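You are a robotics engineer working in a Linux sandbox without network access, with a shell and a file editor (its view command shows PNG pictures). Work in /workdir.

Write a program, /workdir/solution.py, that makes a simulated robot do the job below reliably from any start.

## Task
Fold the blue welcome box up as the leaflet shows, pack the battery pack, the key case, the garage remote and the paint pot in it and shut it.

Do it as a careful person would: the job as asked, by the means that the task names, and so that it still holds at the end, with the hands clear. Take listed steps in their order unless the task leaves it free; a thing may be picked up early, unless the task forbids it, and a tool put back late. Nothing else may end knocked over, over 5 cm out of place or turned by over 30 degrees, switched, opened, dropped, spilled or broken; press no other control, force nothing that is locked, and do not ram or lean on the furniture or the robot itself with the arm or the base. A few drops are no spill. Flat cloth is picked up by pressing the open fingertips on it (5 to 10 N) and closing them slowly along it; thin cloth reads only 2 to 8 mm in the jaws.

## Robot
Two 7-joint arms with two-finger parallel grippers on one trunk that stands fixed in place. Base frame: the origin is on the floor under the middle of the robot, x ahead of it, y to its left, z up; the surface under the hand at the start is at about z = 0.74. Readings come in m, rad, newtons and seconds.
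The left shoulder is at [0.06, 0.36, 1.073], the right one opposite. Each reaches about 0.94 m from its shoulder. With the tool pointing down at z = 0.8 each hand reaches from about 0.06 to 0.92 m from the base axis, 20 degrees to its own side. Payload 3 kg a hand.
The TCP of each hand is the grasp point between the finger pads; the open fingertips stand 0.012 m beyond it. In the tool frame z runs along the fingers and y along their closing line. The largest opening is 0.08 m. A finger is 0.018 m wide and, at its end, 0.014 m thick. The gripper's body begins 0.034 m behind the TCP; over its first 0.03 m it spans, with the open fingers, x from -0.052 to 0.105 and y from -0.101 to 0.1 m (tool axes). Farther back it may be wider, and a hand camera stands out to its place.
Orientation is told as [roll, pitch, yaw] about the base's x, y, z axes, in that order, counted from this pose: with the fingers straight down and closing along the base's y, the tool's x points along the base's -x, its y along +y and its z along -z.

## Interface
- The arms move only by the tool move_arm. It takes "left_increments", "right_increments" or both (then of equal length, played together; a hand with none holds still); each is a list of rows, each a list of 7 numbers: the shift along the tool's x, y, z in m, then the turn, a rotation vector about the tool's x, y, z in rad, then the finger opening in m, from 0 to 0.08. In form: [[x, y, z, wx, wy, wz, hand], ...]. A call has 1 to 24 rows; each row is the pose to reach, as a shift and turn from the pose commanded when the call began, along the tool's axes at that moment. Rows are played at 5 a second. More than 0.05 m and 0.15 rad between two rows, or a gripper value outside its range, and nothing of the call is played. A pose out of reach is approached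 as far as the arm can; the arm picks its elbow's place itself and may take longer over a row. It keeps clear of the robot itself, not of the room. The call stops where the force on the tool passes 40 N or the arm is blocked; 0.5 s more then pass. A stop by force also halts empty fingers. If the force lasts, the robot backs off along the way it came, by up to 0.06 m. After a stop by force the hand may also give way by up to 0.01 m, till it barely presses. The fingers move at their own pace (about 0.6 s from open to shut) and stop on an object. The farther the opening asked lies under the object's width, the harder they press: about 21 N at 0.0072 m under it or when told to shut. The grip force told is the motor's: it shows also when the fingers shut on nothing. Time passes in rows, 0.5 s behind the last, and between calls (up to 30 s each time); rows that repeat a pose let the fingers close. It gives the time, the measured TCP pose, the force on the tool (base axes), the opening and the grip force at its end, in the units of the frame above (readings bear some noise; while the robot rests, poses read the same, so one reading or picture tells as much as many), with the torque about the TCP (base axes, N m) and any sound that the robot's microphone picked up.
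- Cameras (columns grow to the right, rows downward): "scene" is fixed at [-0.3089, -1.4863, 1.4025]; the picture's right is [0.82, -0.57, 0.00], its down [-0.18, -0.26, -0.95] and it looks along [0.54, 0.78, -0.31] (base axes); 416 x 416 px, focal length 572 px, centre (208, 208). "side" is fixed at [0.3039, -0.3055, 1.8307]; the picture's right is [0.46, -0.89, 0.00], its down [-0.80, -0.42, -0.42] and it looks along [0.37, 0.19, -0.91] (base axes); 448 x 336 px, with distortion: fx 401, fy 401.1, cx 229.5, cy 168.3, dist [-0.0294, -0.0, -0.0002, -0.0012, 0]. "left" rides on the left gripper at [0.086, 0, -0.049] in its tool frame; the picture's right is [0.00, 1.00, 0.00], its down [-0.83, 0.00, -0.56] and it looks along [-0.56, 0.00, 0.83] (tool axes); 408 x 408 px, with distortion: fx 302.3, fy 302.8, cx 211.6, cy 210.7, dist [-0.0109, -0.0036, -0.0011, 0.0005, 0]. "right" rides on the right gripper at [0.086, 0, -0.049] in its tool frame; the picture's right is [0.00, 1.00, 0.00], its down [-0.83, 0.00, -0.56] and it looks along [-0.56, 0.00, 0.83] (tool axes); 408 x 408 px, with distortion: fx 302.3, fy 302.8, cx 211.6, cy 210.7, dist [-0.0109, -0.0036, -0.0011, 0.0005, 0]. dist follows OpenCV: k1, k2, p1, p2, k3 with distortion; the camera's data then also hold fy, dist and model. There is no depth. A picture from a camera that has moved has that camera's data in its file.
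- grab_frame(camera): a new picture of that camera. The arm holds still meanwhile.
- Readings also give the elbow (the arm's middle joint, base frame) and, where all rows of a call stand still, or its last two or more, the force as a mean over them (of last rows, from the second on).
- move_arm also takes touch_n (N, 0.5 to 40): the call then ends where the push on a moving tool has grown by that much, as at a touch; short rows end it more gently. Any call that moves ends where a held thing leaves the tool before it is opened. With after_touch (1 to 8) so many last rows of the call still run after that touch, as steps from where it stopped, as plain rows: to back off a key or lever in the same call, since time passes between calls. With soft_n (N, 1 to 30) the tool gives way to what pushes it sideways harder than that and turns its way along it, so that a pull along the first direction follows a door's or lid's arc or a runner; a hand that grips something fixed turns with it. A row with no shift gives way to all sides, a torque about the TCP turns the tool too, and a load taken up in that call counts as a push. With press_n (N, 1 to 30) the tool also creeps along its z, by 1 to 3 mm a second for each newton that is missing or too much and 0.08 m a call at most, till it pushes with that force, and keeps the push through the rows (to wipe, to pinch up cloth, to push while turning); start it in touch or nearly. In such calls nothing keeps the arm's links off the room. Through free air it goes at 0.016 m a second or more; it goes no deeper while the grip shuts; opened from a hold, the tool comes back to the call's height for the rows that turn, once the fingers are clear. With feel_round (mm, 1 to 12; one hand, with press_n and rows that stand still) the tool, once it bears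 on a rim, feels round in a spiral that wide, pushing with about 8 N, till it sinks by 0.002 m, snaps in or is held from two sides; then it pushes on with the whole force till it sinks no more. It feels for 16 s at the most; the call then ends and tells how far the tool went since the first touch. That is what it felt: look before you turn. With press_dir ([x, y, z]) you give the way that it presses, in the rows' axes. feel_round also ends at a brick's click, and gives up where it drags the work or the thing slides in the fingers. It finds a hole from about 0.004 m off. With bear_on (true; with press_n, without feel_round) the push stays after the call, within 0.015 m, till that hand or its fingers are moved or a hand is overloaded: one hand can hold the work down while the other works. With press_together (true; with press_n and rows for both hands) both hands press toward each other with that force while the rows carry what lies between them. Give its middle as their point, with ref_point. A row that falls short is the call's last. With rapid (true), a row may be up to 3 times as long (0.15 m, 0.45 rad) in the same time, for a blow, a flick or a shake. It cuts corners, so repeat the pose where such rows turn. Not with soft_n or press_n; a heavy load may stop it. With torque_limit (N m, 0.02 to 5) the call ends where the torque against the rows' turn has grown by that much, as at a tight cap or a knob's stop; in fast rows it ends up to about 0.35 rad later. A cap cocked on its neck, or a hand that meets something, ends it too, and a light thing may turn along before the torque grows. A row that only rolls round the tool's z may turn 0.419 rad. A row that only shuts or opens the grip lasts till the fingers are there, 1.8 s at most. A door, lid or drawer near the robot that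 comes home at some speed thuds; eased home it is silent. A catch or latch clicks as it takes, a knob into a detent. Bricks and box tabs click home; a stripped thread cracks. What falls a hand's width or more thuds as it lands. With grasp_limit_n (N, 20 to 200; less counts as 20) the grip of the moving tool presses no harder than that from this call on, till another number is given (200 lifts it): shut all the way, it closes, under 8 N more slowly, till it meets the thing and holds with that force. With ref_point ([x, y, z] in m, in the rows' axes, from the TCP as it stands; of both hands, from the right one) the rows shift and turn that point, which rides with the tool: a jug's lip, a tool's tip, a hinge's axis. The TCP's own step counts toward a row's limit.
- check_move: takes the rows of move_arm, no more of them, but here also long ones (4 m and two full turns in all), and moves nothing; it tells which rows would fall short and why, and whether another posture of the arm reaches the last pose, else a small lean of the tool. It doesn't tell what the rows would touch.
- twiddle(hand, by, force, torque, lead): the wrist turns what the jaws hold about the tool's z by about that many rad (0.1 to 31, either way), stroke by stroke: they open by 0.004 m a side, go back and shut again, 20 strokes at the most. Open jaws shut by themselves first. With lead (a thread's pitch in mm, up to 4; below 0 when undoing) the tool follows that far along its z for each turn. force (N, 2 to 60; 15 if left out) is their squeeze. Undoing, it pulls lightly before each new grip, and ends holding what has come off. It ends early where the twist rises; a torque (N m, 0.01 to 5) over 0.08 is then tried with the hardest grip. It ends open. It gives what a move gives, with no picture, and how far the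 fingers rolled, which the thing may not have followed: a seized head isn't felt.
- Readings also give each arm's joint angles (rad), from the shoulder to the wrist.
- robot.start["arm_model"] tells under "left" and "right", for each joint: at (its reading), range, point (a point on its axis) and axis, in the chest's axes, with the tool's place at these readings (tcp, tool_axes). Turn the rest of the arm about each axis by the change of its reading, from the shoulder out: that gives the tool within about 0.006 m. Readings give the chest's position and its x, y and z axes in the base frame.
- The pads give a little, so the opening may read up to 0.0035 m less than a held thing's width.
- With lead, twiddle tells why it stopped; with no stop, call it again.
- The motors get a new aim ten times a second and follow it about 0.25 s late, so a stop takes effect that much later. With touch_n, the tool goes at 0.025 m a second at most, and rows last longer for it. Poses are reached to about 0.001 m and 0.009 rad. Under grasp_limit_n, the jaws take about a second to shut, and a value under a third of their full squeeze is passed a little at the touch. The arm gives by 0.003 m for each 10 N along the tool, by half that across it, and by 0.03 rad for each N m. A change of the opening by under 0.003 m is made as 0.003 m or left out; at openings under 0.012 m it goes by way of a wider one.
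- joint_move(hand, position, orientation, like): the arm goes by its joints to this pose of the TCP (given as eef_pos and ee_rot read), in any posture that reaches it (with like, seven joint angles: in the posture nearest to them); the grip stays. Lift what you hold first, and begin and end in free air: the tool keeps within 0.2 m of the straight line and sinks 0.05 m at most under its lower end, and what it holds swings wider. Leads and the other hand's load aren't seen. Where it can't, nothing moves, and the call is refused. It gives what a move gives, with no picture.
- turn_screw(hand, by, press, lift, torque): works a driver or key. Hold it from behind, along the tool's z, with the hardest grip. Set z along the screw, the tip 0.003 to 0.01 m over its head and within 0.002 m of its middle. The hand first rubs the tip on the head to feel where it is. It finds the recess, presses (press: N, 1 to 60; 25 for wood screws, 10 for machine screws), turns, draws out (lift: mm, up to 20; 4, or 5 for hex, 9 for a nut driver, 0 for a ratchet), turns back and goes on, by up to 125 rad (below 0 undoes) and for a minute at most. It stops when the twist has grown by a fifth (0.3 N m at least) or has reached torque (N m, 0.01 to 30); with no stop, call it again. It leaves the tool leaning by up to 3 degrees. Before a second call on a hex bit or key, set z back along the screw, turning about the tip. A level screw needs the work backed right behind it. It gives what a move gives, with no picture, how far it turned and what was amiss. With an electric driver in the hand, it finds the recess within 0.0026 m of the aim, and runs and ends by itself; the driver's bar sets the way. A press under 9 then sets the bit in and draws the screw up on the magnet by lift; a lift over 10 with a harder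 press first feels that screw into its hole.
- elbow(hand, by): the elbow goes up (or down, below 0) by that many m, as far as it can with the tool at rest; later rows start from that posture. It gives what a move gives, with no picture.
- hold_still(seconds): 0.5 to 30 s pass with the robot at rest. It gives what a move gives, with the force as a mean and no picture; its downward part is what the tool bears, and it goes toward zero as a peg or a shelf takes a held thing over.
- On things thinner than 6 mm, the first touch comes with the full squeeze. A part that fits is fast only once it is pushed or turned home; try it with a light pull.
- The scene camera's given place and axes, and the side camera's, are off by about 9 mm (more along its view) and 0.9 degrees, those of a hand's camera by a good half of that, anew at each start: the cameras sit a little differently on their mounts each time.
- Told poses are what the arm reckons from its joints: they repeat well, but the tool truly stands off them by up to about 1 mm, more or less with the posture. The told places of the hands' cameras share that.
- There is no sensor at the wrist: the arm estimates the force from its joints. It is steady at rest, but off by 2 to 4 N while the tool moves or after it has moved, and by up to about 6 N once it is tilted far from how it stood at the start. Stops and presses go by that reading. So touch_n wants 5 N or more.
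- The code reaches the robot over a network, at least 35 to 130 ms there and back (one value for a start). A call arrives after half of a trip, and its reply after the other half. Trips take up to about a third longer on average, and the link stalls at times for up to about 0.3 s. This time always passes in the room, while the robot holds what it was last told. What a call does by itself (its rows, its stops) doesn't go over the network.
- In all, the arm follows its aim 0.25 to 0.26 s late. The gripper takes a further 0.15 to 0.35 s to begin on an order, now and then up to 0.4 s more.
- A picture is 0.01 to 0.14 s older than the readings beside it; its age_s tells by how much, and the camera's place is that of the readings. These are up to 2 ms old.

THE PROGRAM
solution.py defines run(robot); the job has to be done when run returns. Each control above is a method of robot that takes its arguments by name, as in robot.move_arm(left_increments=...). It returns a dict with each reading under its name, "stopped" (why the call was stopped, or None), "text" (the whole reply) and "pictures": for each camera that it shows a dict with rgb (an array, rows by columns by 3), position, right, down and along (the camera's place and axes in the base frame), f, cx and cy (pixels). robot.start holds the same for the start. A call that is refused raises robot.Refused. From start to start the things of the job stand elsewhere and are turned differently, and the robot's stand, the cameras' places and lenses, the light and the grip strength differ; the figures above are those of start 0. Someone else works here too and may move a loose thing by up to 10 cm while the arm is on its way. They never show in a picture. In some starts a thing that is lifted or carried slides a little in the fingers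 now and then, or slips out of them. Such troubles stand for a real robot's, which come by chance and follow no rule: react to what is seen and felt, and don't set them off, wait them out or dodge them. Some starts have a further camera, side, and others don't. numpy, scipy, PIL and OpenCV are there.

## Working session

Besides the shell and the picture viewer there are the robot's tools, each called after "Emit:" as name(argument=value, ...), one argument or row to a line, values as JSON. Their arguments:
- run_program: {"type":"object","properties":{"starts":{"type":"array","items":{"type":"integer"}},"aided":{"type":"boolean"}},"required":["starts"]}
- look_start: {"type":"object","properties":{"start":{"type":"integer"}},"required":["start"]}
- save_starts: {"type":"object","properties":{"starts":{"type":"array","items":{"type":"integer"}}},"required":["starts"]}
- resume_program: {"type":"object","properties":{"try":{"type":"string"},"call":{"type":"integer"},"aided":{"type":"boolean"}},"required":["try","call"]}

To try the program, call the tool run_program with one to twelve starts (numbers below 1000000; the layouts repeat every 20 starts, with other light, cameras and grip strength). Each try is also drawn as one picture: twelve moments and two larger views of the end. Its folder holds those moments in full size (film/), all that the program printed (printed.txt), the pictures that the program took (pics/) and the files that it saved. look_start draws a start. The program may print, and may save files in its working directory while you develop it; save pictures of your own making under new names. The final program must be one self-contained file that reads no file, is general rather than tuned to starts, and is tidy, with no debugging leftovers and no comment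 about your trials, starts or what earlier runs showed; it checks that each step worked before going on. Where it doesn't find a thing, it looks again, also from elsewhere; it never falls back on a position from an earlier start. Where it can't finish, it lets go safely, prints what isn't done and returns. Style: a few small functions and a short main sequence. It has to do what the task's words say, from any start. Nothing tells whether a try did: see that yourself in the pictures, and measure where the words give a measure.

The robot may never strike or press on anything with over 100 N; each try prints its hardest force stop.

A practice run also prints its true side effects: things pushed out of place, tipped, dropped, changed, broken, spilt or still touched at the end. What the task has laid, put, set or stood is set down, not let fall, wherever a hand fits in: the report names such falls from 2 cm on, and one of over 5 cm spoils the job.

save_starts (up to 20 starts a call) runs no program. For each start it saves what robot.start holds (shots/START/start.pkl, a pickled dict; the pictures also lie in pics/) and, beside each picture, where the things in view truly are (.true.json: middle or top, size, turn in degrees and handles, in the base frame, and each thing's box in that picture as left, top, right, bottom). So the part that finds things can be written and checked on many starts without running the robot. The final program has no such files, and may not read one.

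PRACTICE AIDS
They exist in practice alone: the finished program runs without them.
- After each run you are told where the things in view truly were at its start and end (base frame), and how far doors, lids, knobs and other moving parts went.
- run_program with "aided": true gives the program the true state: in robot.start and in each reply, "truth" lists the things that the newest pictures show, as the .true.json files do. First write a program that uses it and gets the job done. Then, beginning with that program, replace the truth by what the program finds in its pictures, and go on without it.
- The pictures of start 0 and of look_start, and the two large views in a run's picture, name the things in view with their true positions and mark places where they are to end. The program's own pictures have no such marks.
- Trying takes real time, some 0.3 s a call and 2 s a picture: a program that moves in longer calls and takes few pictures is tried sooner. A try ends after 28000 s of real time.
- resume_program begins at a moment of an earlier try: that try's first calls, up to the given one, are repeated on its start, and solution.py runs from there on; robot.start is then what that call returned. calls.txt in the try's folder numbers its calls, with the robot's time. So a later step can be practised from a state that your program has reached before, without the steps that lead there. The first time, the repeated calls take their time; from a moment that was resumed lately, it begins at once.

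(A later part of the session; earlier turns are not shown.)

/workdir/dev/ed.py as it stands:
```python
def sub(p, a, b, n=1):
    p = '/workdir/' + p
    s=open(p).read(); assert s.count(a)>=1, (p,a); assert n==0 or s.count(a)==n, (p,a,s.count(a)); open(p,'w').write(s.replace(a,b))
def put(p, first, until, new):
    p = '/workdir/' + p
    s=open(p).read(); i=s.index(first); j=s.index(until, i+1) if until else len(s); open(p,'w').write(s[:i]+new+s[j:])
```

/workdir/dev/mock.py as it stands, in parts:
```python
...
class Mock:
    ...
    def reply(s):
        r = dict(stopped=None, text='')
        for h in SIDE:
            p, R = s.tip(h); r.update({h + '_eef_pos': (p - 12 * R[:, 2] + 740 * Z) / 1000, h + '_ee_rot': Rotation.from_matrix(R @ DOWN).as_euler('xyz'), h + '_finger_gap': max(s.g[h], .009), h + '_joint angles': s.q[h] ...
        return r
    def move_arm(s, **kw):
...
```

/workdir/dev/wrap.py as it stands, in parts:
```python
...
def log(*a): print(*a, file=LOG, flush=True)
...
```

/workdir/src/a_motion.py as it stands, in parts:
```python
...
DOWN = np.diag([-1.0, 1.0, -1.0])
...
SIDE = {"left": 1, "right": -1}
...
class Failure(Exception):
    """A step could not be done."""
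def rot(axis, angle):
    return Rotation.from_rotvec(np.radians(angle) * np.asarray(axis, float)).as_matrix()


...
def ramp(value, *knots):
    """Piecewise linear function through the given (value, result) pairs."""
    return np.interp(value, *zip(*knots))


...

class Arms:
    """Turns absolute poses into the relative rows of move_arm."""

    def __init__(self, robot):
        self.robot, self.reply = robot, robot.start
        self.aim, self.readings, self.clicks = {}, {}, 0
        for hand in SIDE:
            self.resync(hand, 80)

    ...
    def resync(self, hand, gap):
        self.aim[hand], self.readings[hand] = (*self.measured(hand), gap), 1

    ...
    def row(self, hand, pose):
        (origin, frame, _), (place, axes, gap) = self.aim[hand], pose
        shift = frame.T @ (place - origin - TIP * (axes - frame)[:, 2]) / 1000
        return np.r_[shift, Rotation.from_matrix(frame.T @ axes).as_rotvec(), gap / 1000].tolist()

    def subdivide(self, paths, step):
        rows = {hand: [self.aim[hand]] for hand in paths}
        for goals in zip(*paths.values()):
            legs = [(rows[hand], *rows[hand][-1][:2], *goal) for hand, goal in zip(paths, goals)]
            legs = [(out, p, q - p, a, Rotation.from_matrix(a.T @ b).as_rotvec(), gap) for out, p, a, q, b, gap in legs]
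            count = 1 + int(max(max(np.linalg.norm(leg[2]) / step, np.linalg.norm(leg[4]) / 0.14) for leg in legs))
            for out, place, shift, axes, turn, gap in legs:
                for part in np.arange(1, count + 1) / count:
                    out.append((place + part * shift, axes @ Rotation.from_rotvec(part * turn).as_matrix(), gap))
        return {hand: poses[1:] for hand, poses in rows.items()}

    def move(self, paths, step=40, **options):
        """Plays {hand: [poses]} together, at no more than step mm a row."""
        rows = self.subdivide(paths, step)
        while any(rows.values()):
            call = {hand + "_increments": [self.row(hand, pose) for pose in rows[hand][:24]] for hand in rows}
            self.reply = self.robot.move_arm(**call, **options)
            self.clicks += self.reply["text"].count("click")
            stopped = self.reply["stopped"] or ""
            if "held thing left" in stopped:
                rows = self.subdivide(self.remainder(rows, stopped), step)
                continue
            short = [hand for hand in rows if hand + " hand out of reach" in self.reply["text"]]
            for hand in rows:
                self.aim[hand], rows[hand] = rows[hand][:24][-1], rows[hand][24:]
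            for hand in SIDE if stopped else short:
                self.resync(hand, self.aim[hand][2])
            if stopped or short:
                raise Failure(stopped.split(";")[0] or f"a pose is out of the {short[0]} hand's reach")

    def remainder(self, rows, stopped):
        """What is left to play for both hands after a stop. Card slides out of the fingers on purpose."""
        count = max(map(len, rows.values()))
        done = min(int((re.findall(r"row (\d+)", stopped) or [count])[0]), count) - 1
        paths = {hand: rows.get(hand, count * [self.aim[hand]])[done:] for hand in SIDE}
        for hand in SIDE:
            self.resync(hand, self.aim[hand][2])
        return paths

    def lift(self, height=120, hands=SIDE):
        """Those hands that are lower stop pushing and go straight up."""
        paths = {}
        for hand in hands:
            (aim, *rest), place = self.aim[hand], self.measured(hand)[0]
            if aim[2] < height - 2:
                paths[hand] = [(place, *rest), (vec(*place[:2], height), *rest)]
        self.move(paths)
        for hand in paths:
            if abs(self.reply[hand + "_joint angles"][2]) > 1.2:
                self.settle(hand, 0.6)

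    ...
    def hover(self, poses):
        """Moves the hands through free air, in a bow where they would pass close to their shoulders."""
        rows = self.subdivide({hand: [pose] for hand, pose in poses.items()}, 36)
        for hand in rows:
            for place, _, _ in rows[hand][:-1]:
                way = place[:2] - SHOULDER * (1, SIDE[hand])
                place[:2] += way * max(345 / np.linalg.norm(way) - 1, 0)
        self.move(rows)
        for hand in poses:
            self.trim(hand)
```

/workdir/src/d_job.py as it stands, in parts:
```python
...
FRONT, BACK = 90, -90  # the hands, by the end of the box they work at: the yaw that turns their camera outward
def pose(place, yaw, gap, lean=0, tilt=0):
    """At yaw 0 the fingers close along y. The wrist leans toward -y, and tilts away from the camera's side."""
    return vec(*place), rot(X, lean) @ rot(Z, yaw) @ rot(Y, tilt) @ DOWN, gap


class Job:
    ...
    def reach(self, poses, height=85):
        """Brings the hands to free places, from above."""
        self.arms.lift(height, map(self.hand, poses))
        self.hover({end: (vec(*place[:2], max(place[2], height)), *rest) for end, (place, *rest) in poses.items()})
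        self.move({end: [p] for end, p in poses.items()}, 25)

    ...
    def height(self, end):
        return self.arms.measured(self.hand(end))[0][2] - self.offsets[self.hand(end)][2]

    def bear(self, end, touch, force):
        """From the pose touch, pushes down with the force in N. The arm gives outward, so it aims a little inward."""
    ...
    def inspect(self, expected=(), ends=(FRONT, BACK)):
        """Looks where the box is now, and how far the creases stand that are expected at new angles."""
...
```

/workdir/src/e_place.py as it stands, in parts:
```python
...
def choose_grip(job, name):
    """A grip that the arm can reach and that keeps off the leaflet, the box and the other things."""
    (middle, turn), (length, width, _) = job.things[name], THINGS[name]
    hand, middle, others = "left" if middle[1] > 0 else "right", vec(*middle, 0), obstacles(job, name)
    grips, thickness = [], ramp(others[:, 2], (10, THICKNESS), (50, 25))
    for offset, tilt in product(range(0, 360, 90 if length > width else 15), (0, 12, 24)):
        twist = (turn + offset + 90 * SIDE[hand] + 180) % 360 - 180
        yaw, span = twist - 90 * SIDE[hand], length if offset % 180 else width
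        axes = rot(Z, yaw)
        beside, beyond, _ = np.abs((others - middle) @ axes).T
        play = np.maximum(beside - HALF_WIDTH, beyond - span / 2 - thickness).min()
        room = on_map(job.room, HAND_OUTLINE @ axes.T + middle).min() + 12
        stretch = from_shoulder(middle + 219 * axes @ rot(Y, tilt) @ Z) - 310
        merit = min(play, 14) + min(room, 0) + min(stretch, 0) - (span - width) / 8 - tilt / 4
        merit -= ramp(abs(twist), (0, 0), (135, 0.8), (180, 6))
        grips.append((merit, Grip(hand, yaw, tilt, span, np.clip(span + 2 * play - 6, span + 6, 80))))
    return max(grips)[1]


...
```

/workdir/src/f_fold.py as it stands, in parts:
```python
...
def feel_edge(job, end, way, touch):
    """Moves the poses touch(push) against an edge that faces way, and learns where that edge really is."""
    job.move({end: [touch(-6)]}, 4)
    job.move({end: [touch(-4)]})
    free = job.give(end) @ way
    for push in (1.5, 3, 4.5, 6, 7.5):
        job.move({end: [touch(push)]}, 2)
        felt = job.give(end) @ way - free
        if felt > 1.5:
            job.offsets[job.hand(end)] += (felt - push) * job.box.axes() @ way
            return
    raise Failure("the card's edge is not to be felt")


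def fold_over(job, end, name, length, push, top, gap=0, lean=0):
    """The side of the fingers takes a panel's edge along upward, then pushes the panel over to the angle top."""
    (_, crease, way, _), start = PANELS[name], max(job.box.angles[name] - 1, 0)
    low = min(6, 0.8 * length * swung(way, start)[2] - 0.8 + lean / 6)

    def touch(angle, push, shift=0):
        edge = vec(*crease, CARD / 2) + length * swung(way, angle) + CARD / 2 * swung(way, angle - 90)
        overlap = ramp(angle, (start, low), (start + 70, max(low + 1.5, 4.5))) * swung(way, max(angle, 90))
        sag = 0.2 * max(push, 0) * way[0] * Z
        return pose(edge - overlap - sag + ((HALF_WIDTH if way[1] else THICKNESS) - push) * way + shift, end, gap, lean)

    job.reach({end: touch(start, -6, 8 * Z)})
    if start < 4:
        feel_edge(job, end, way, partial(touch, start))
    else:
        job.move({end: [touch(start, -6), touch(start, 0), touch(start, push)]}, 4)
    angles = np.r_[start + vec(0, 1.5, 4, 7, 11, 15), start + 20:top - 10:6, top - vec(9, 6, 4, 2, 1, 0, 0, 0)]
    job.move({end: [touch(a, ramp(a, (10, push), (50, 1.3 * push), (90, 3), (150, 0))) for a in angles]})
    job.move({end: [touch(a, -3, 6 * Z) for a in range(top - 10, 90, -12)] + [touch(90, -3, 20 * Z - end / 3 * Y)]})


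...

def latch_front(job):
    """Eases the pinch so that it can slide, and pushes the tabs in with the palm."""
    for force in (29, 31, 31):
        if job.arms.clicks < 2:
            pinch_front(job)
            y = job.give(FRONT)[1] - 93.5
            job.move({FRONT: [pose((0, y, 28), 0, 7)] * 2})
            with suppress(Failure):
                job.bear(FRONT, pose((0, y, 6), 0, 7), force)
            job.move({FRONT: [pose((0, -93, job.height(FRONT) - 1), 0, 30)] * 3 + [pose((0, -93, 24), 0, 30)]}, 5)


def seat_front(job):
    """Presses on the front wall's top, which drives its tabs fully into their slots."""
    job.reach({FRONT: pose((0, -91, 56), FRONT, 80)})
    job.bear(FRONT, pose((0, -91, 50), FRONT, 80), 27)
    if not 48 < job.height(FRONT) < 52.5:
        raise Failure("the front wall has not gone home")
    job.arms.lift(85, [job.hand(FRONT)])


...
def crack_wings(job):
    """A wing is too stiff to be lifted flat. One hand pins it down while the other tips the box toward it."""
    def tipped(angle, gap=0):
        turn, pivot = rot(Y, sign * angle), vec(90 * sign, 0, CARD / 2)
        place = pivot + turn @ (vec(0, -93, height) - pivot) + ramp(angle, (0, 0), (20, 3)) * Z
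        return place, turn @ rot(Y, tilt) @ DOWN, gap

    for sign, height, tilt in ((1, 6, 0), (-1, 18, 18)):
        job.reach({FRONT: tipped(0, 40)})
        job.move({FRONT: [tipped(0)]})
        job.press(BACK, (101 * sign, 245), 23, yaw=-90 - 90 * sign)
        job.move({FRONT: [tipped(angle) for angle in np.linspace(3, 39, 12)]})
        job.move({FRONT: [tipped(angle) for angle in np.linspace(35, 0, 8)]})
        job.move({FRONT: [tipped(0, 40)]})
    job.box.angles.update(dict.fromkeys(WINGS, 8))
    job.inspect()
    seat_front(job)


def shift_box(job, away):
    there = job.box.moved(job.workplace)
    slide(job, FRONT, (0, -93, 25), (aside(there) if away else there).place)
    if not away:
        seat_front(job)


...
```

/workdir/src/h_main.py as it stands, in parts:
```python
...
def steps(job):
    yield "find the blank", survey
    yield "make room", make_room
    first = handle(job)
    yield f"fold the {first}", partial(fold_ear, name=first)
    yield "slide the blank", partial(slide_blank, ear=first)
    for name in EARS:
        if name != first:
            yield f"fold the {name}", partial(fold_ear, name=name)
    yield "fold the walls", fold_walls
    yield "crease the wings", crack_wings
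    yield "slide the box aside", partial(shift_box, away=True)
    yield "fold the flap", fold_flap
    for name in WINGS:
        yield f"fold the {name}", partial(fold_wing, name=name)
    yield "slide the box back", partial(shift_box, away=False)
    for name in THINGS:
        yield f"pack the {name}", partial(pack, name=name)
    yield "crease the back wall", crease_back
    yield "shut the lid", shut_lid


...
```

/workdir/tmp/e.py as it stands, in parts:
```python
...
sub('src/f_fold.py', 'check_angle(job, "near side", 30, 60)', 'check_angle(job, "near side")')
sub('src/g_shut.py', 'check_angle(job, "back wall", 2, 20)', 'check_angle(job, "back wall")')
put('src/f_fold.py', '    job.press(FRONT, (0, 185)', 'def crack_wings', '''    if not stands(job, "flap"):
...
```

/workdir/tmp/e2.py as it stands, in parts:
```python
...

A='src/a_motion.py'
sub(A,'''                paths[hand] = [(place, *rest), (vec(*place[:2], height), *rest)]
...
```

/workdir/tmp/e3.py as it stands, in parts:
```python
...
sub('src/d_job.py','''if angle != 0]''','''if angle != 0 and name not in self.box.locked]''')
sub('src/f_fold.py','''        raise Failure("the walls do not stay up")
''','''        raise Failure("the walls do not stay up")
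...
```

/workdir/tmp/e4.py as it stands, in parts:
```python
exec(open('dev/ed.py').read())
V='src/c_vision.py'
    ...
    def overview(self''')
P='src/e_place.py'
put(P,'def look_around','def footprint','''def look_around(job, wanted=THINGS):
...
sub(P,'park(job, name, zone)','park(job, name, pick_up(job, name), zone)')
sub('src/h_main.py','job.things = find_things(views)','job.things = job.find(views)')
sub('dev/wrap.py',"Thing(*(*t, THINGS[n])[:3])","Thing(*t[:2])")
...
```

```bash
cd /workdir
cat > tmp/e5.py <<'E'
exec(open('dev/ed.py').read())
A='src/a_motion.py'
sub(A,'''class Arms:''','''def twist(hand, axes):
    """How far a hand is turned about the vertical from the middle of its wrist's range."""
    x, y, _ = rot(Z, 50 * SIDE[hand]) @ axes @ -X
    return np.degrees(np.arctan2(y, x))


class Arms:''')
put(A,'    def subdivide','    def lift','''    def subdivide(self, paths, step):
        rows = {hand: [self.aim[hand]] for hand in paths}
        for goals in zip(*paths.values()):
            legs = [leg(rows[hand][-1], goal) for hand, goal in zip(paths, goals)]
            count = 1 + int(np.max(np.linalg.norm(legs, axis=-1) / (step, 0.14)))
            for poses, (shift, turn), (_, _, gap) in zip(rows.values(), legs, goals):
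                place, axes, _ = poses[-1]
                for part in np.arange(1, count + 1) / count:
                    poses.append((place + part * shift, axes @ Rotation.from_rotvec(part * turn).as_matrix(), gap))
        return {hand: poses[1:] for hand, poses in rows.items()}

    def move(self, paths, step=40, **options):
        """Plays {hand: [poses]} together, at no more than step mm a row.

        It goes on where card slides out of the fingers, and once after the jolt of card that slips under them.
        """
        rows, jolts = self.subdivide(paths, step), 0
        while any(rows.values()):
            call = {hand + "_increments": [self.row(hand, pose) for pose in rows[hand][:24]] for hand in rows}
            self.reply = self.robot.move_arm(**call, **options)
            self.clicks += self.reply["text"].count("click")
            stopped = self.reply["stopped"]
            if stopped:
                paths, jolt = self.remainder(rows, stopped), "passed its limit" in stopped
                jolts += jolt
                near = all(np.linalg.norm(paths[hand][0][0] - self.aim[hand][0]) < 20 for hand in SIDE)
                if not ("held thing left" in stopped or jolt and jolts == 1 and near):
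                    raise Failure(stopped.split(";")[0])
                rows = self.subdivide(paths, min(step, 4) if jolt else step)
                continue
            for hand in rows:
                self.aim[hand], rows[hand] = rows[hand][:24][-1], rows[hand][24:]
            short = [hand for hand in rows if hand + " hand out of reach" in self.reply["text"]]
            for hand in short:
                self.resync(hand, self.aim[hand][2])
            if short:
                raise Failure(f"a pose is out of the {short[0]} hand's reach")

    def remainder(self, rows, stopped):
        """What is left to play after a stop, which sets the aims of both hands to where they are."""
        count = max(map(len, rows.values()))
        done = min(int((re.findall(r"row (\\d+)", stopped) or [24])[0]), count) - 1
        paths = {hand: rows.get(hand, count * [self.aim[hand]])[done:] for hand in SIDE}
        for hand in SIDE:
            self.resync(hand, self.aim[hand][2])
        return paths

''')
sub(A,'''def twist(hand''','''def leg(start, goal):
    """The shift and the turn from one pose to another."""
    return goal[0] - start[0], Rotation.from_matrix(start[1].T @ goal[1]).as_rotvec()


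def twist(hand''')
sub(A,'''        rows = self.subdivide({hand: [pose] for hand, pose in poses.items()}, 36)
''','''        for hand in poses:
            place, axes, gap = self.aim[hand]
            turn = twist(hand, poses[hand][1]) - twist(hand, axes)
            if abs(turn) > 150:  # the short way round might lead over the wrist's stop
                self.move({hand: [(place, rot(Z, turn / 2) @ axes, gap)]})
        rows = self.subdivide({hand: [pose] for hand, pose in poses.items()}, 36)
''')
P='src/e_place.py'
sub(P,'''        twist = (turn + offset + 90 * SIDE[hand] + 180) % 360 - 180
        yaw, span = twist - 90 * SIDE[hand], length if offset % 180 else width
''','''        yaw, span = turn + offset, length if offset % 180 else width
''')
sub(P,'ramp(abs(twist), (0, 0), (135, 0.8), (180, 6))','ramp(SIDE[hand] * twist(hand, axes @ DOWN), (-160, 40), (-135, 0.6), (-40, 0), (95, 0.8), (135, 5), (160, 40))')
F='src/f_fold.py'
sub(F,'''        job.move({FRONT: [tipped(0, 40)]})
''','''        job.move({FRONT: [tipped(0, 40)]})
        job.arms.lift(85)
''')
sub(F,'job.move({end: [touch(-6)]}, 4)','job.move({end: [touch(-6)]}, 2)')
sub(F,'[2] - 0.8 + lean / 6)','[2] - 0.9 + lean / 6)')
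E
python3 tmp/e5.py; cat > tmp/x1.py <<'E'

def steps(job):
    def test(job):
        for h in SIDE: job.arms.resync(h, job.arms.gap(h))
        job.inspect()
        for f, y in ((27, -91), (27, -84), (31, -84), (35, -84), (35, -91)):
            job.reach({FRONT: pose((0, y, 56), FRONT, 80)})
            with suppress(Failure): job.bear(FRONT, pose((0, y, 50), FRONT, 80), f)
            log('H', job.height(FRONT))
            job.inspect(ends=[FRONT]); log('T', f, y, TRUTH['wall top']['now'], TRUTH['inner wall']['now'])
    yield SEEN['skip'], test
E
grep "^==" runs/060_start32/log.txt | cut -c1-50 | tail -12; ./build.sh '' runs/060_start32/state324.txt tmp/x1.py
```

```text
== #243 t386 slide the box aside off -0.0,-0.2,0.2
== #256 t406 fold the flap off -0.0,-0.2,0.2 -0.1,
== #278 t438 fold the near wing off -0.0,0.1,0.1 -
== #294 t467 fold the far wing off -0.0,0.1,0.1 -0
== #309 t498 slide the box back off -0.0,0.1,0.1 -
== #324 t524 pack the battery pack off -0.0,0.1,0.
== #343 t551 pack the key case off -0.0,0.1,0.1 -0
== #363 t581 pack the garage remote off -0.0,0.1,0
== #400 t635 pack the paint pot off -0.0,0.1,0.1 -
== #421 t669 crease the back wall off -0.0,0.1,0.1
== #437 t694 shut the lid off -0.0,0.1,0.1 -0.1,-2
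== END #461 t738 | before: gap 87#451 wall 536#440
```

Emit:
resume_program(
  try="060_start32",
  call=324,
  aided=true,
)

```text
start 32: the program ran to its end; ended at 570 s after 44 calls; force stops 0; side effects: none; picture: runs/061_start32/film.png
truly, at the start (base frame, m): blue welcome box middle [0.522, -0.104, 0.741], turned -12.0 degrees; battery pack middle [0.579, 0.457, 0.748], turned -167.0 degrees; blue welcome box inside top [0.523, -0.102, 0.743], turned -12.0 degrees; key case middle [0.592, -0.489, 0.749], turned 64.0 degrees; garage remote middle [0.724, -0.079, 0.748], turned -170.0 degrees; paint pot middle [0.605, 0.335, 0.75], turned -120.0 degrees; blue welcome box lid flap middle [0.593, 0.236, 0.741], turned to 0.0 degrees (shut 90.0, open 0.0); blue welcome box lid middle [0.57, 0.128, 0.741], turned to 0.0 degrees (shut 90.0, open 0.0); blue welcome box right lid wing middle [0.675, 0.109, 0.741], turned to 0.0 degrees (shut 90.0, open 0.0); blue welcome box front wall middle [0.498, -0.222, 0.741], turned to -0.0 degrees (shut 90.0, open 0.0); blue welcome box wall top middle [0.492, -0.249, 0.741], turned to -0.0 degrees (shut 90.0, open 0.0); blue welcome box inner wall middle [0.487, -0.275, 0.741], turned to 0.0 degrees (shut 90.0, open 0.0); blue welcome box right front ear middle [0.611, -0.247, 0.741], turned to -0.0 degrees (shut 90.0, open 0.0); blue welcome box left lid wing middle [0.467, 0.152, 0.741], turned to 0.0 degrees (shut 90.0, open 0.0); blue welcome box right side middle [0.636, -0.127, 0.741], turned to 0.0 degrees (shut 90.0, open 0.0); blue welcome box left front ear middle [0.384, -0.2, 0.741], turned to -0.0 degrees (shut 90.0, open 0.0)
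truly, at the end (base frame, m): blue welcome box middle [0.518, -0.042, 0.742], turned 0.0 degrees; battery pack middle [0.579, 0.457, 0.748], turned -167.0 degrees; blue welcome box inside top [0.518, -0.04, 0.743], turned 0.0 degrees; key case middle [0.592, -0.489, 0.749], turned 64.0 degrees; garage remote middle [0.724, -0.079, 0.748], turned -170.0 degrees; paint pot middle [0.664, 0.384, 0.75], turned -120.0 degrees; blue welcome box wall top middle [0.518, -0.135, 0.79], turned to 89.3 degrees (shut 90.0, open 0.0); blue welcome box lid flap middle [0.519, 0.297, 0.758], turned to 57.7 degrees (shut 90.0, open 0.0); blue welcome box front wall middle [0.518, -0.138, 0.766], turned to 89.4 degrees (shut 90.0, open 0.0); blue welcome box inner wall middle [0.518, -0.131, 0.766], turned to 89.8 degrees (shut 90.0, open 0.0); blue welcome box right front ear middle [0.581, -0.135, 0.766], turned to 89.6 degrees (shut 90.0, open 0.0); blue welcome box left front ear middle [0.456, -0.135, 0.766], turned to 89.6 degrees (shut 90.0, open 0.0); blue welcome box lid middle [0.519, 0.195, 0.741], turned to 0.1 degrees (shut 90.0, open 0.0); blue welcome box right lid wing middle [0.605, 0.198, 0.76], turned to 91.4 degrees (shut 90.0, open 0.0); blue welcome box left lid wing middle [0.432, 0.198, 0.76], turned to 91.2 degrees (shut 90.0, open 0.0); blue welcome box right side middle [0.61, -0.042, 0.766], turned to 89.1 degrees (shut 90.0, open 0.0)
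truly, parts that move: blue welcome box lid flap turns from 90 (shut) to 0 (open) degrees: 0 at the start, 0 to 110.4 on the way, 57.7 at the end; blue welcome box lid turns from 90 (shut) to 0 (open) degrees: 0 at the start, -0.2 to 1.8 on the way, 0.1 at the end; blue welcome box right lid wing turns from 90 (shut) to 0 (open) degrees: 0 at the start, 0 to 172 on the way, 91.4 at the end; blue welcome box front wall turns from 90 (shut) to 0 (open) degrees: -0 at the start, -0.1 to 90.4 on the way, 89.4 at the end; blue welcome box wall top turns from 90 (shut) to 0 (open) degrees: -0 at the start, -0 to 89.3 on the way, 89.3 at the end; blue welcome box inner wall turns from 90 (shut) to 0 (open) degrees: 0 at the start, 0 to 111.2 on the way, 89.8 at the end; blue welcome box right front ear turns from 90 (shut) to 0 (open) degrees: -0 at the start, -0 to 168.4 on the way, 89.6 at the end; blue welcome box left lid wing turns from 90 (shut) to 0 (open) degrees: 0 at the start, 0 to 172 on the way, 91.2 at the end
The box is folded, packed and shut.
```

```bash
cd /workdir; grep -v FIT runs/061*/log.txt | cut -c1-150 
```

```text
== #324 t524 pack the battery pack off -0.0,0.1,0.1 -0.1,-2.4,0.2 | before: gap 0#0 wall 0#0 j6 0.00,0.00
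  #325 hover R[-0,-172,170 d0.7,-0.7,0.0 F-2,-1,-1 g80] L[-0,340,170 d0.0,-0.1,-0.2 F1,0,3 g80] fw=89 iw=95 lfe=90 llw=91 lf=58 rfe=90 rlw=91 rs=89 wt
  #329 hover R[-0,-93,85 d1.2,-0.1,-0.7 F0,-0,-0 g80] ls=89 @519.4,-41.8,-0.1
  #330 reach R[-0,-93,56 d0.4,-0.5,0.2 F-0,1,1 g80] lbe=89 rbe=89
  #331 bear R[-3,-95,41 d2.4,1.4,10.4 F-2,1,25 g80] fw=90 lfe=91 rfe=91
H 51.39992800044409
  #332 lift R[-1,-94,85 d0.3,-0.4,-0.3 F1,0,-0 g80] fw=89 lfe=90 rfe=90 wt=85
T 27 -91 84.9 94.2
  #338 bear R[-3,-88,41 d2.3,1.4,10.4 F-0,1,25 g80] iw=94 lfe=91 rfe=91
H 51.39987400055659
  #339 lift R[-1,-87,85 d-0.5,0.2,-0.1 F1,1,0 g80] lfe=90 rfe=90
T 27 -84 85.3 93.9
  #345 bear R[-4,-88,40 d3.0,1.8,11.5 F0,1,27 g80] iw=93 lfe=90 rfe=90 wt=86
  #346 bear R[-4,-88,39 d3.4,2.0,12.5 F1,1,27 g80]
  #347 bear R[-5,-89,37 d3.9,2.0,13.9 F1,2,31 g80] iw=91 wt=88
H 50.999874000556616
  #348 lift R[-1,-87,85 d-0.3,-0.0,-0.7 F-1,-0,-0 g80] lfe=90 rfe=90
T 31 -84 88.8 90.3
  #354 bear R[-4,-89,39 d3.4,1.5,12.8 F1,0,30 g80]
  #355 bear R[-5,-89,37 d3.9,1.5,14.2 F1,1,32 g80]
H 50.99990400046411
  #356 lift R[-1,-87,85 d0.1,-0.5,-0.2 F-0,2,-2 g80] @518.4,-41.2,-0.1
T 35 -84 89.2 89.9
  #362 bear R[-4,-95,39 d3.3,1.8,13.0 F1,1,28 g80]
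  #363 bear R[-5,-96,37 d4.0,2.3,14.8 F1,2,33 g80]
H 51.19988600055254
T 35 -91 89.3 89.8
== END #368 t570 | before: gap 324#336 wall 459#325 j6 0.63,0.45
```

```bash
cd /workdir && cat > tmp/e6.py <<'E'
exec(open('dev/ed.py').read())
F='src/f_fold.py'
sub(F,'''    job.reach({FRONT: pose((0, -91, 56), FRONT, 80)})
    job.bear(FRONT, pose((0, -91, 50), FRONT, 80), 27)
''','''    job.reach({FRONT: pose((0, -87, 56), FRONT, 80)})
    job.bear(FRONT, pose((0, -87, 50.5), FRONT, 80), force)
''')
sub(F,'def seat_front(job):','def seat_front(job, force=32):')
sub(F,'''        latch_front(job)
    seat_front(job)
''','''        latch_front(job)
    seat_front(job, 27)
''')
sub(F,'''    job.inspect()
    seat_front(job)
''','''    job.inspect()
''')
sub(F,'''    if not away:
        seat_front(job)
''','')
sub('src/g_shut.py','''    seat_front(job)
''','')
H='src/h_main.py'
sub(H,'''    yield "crease the wings", crack_wings
''','''    yield "crease the wings", crack_wings
    yield seat
''')
sub(H,'''away=False)
''','''away=False)
    yield seat
''')
sub(H,'''crease_back
''','''crease_back
    yield seat
''')
sub(H,'''def steps(job):
''','''def steps(job):
    seat = "press the tabs home", seat_front  # each pinch of the front wall draws them out a little
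''')
E
python3 tmp/e6.py && ./build.sh
```

```text
(no output)
```

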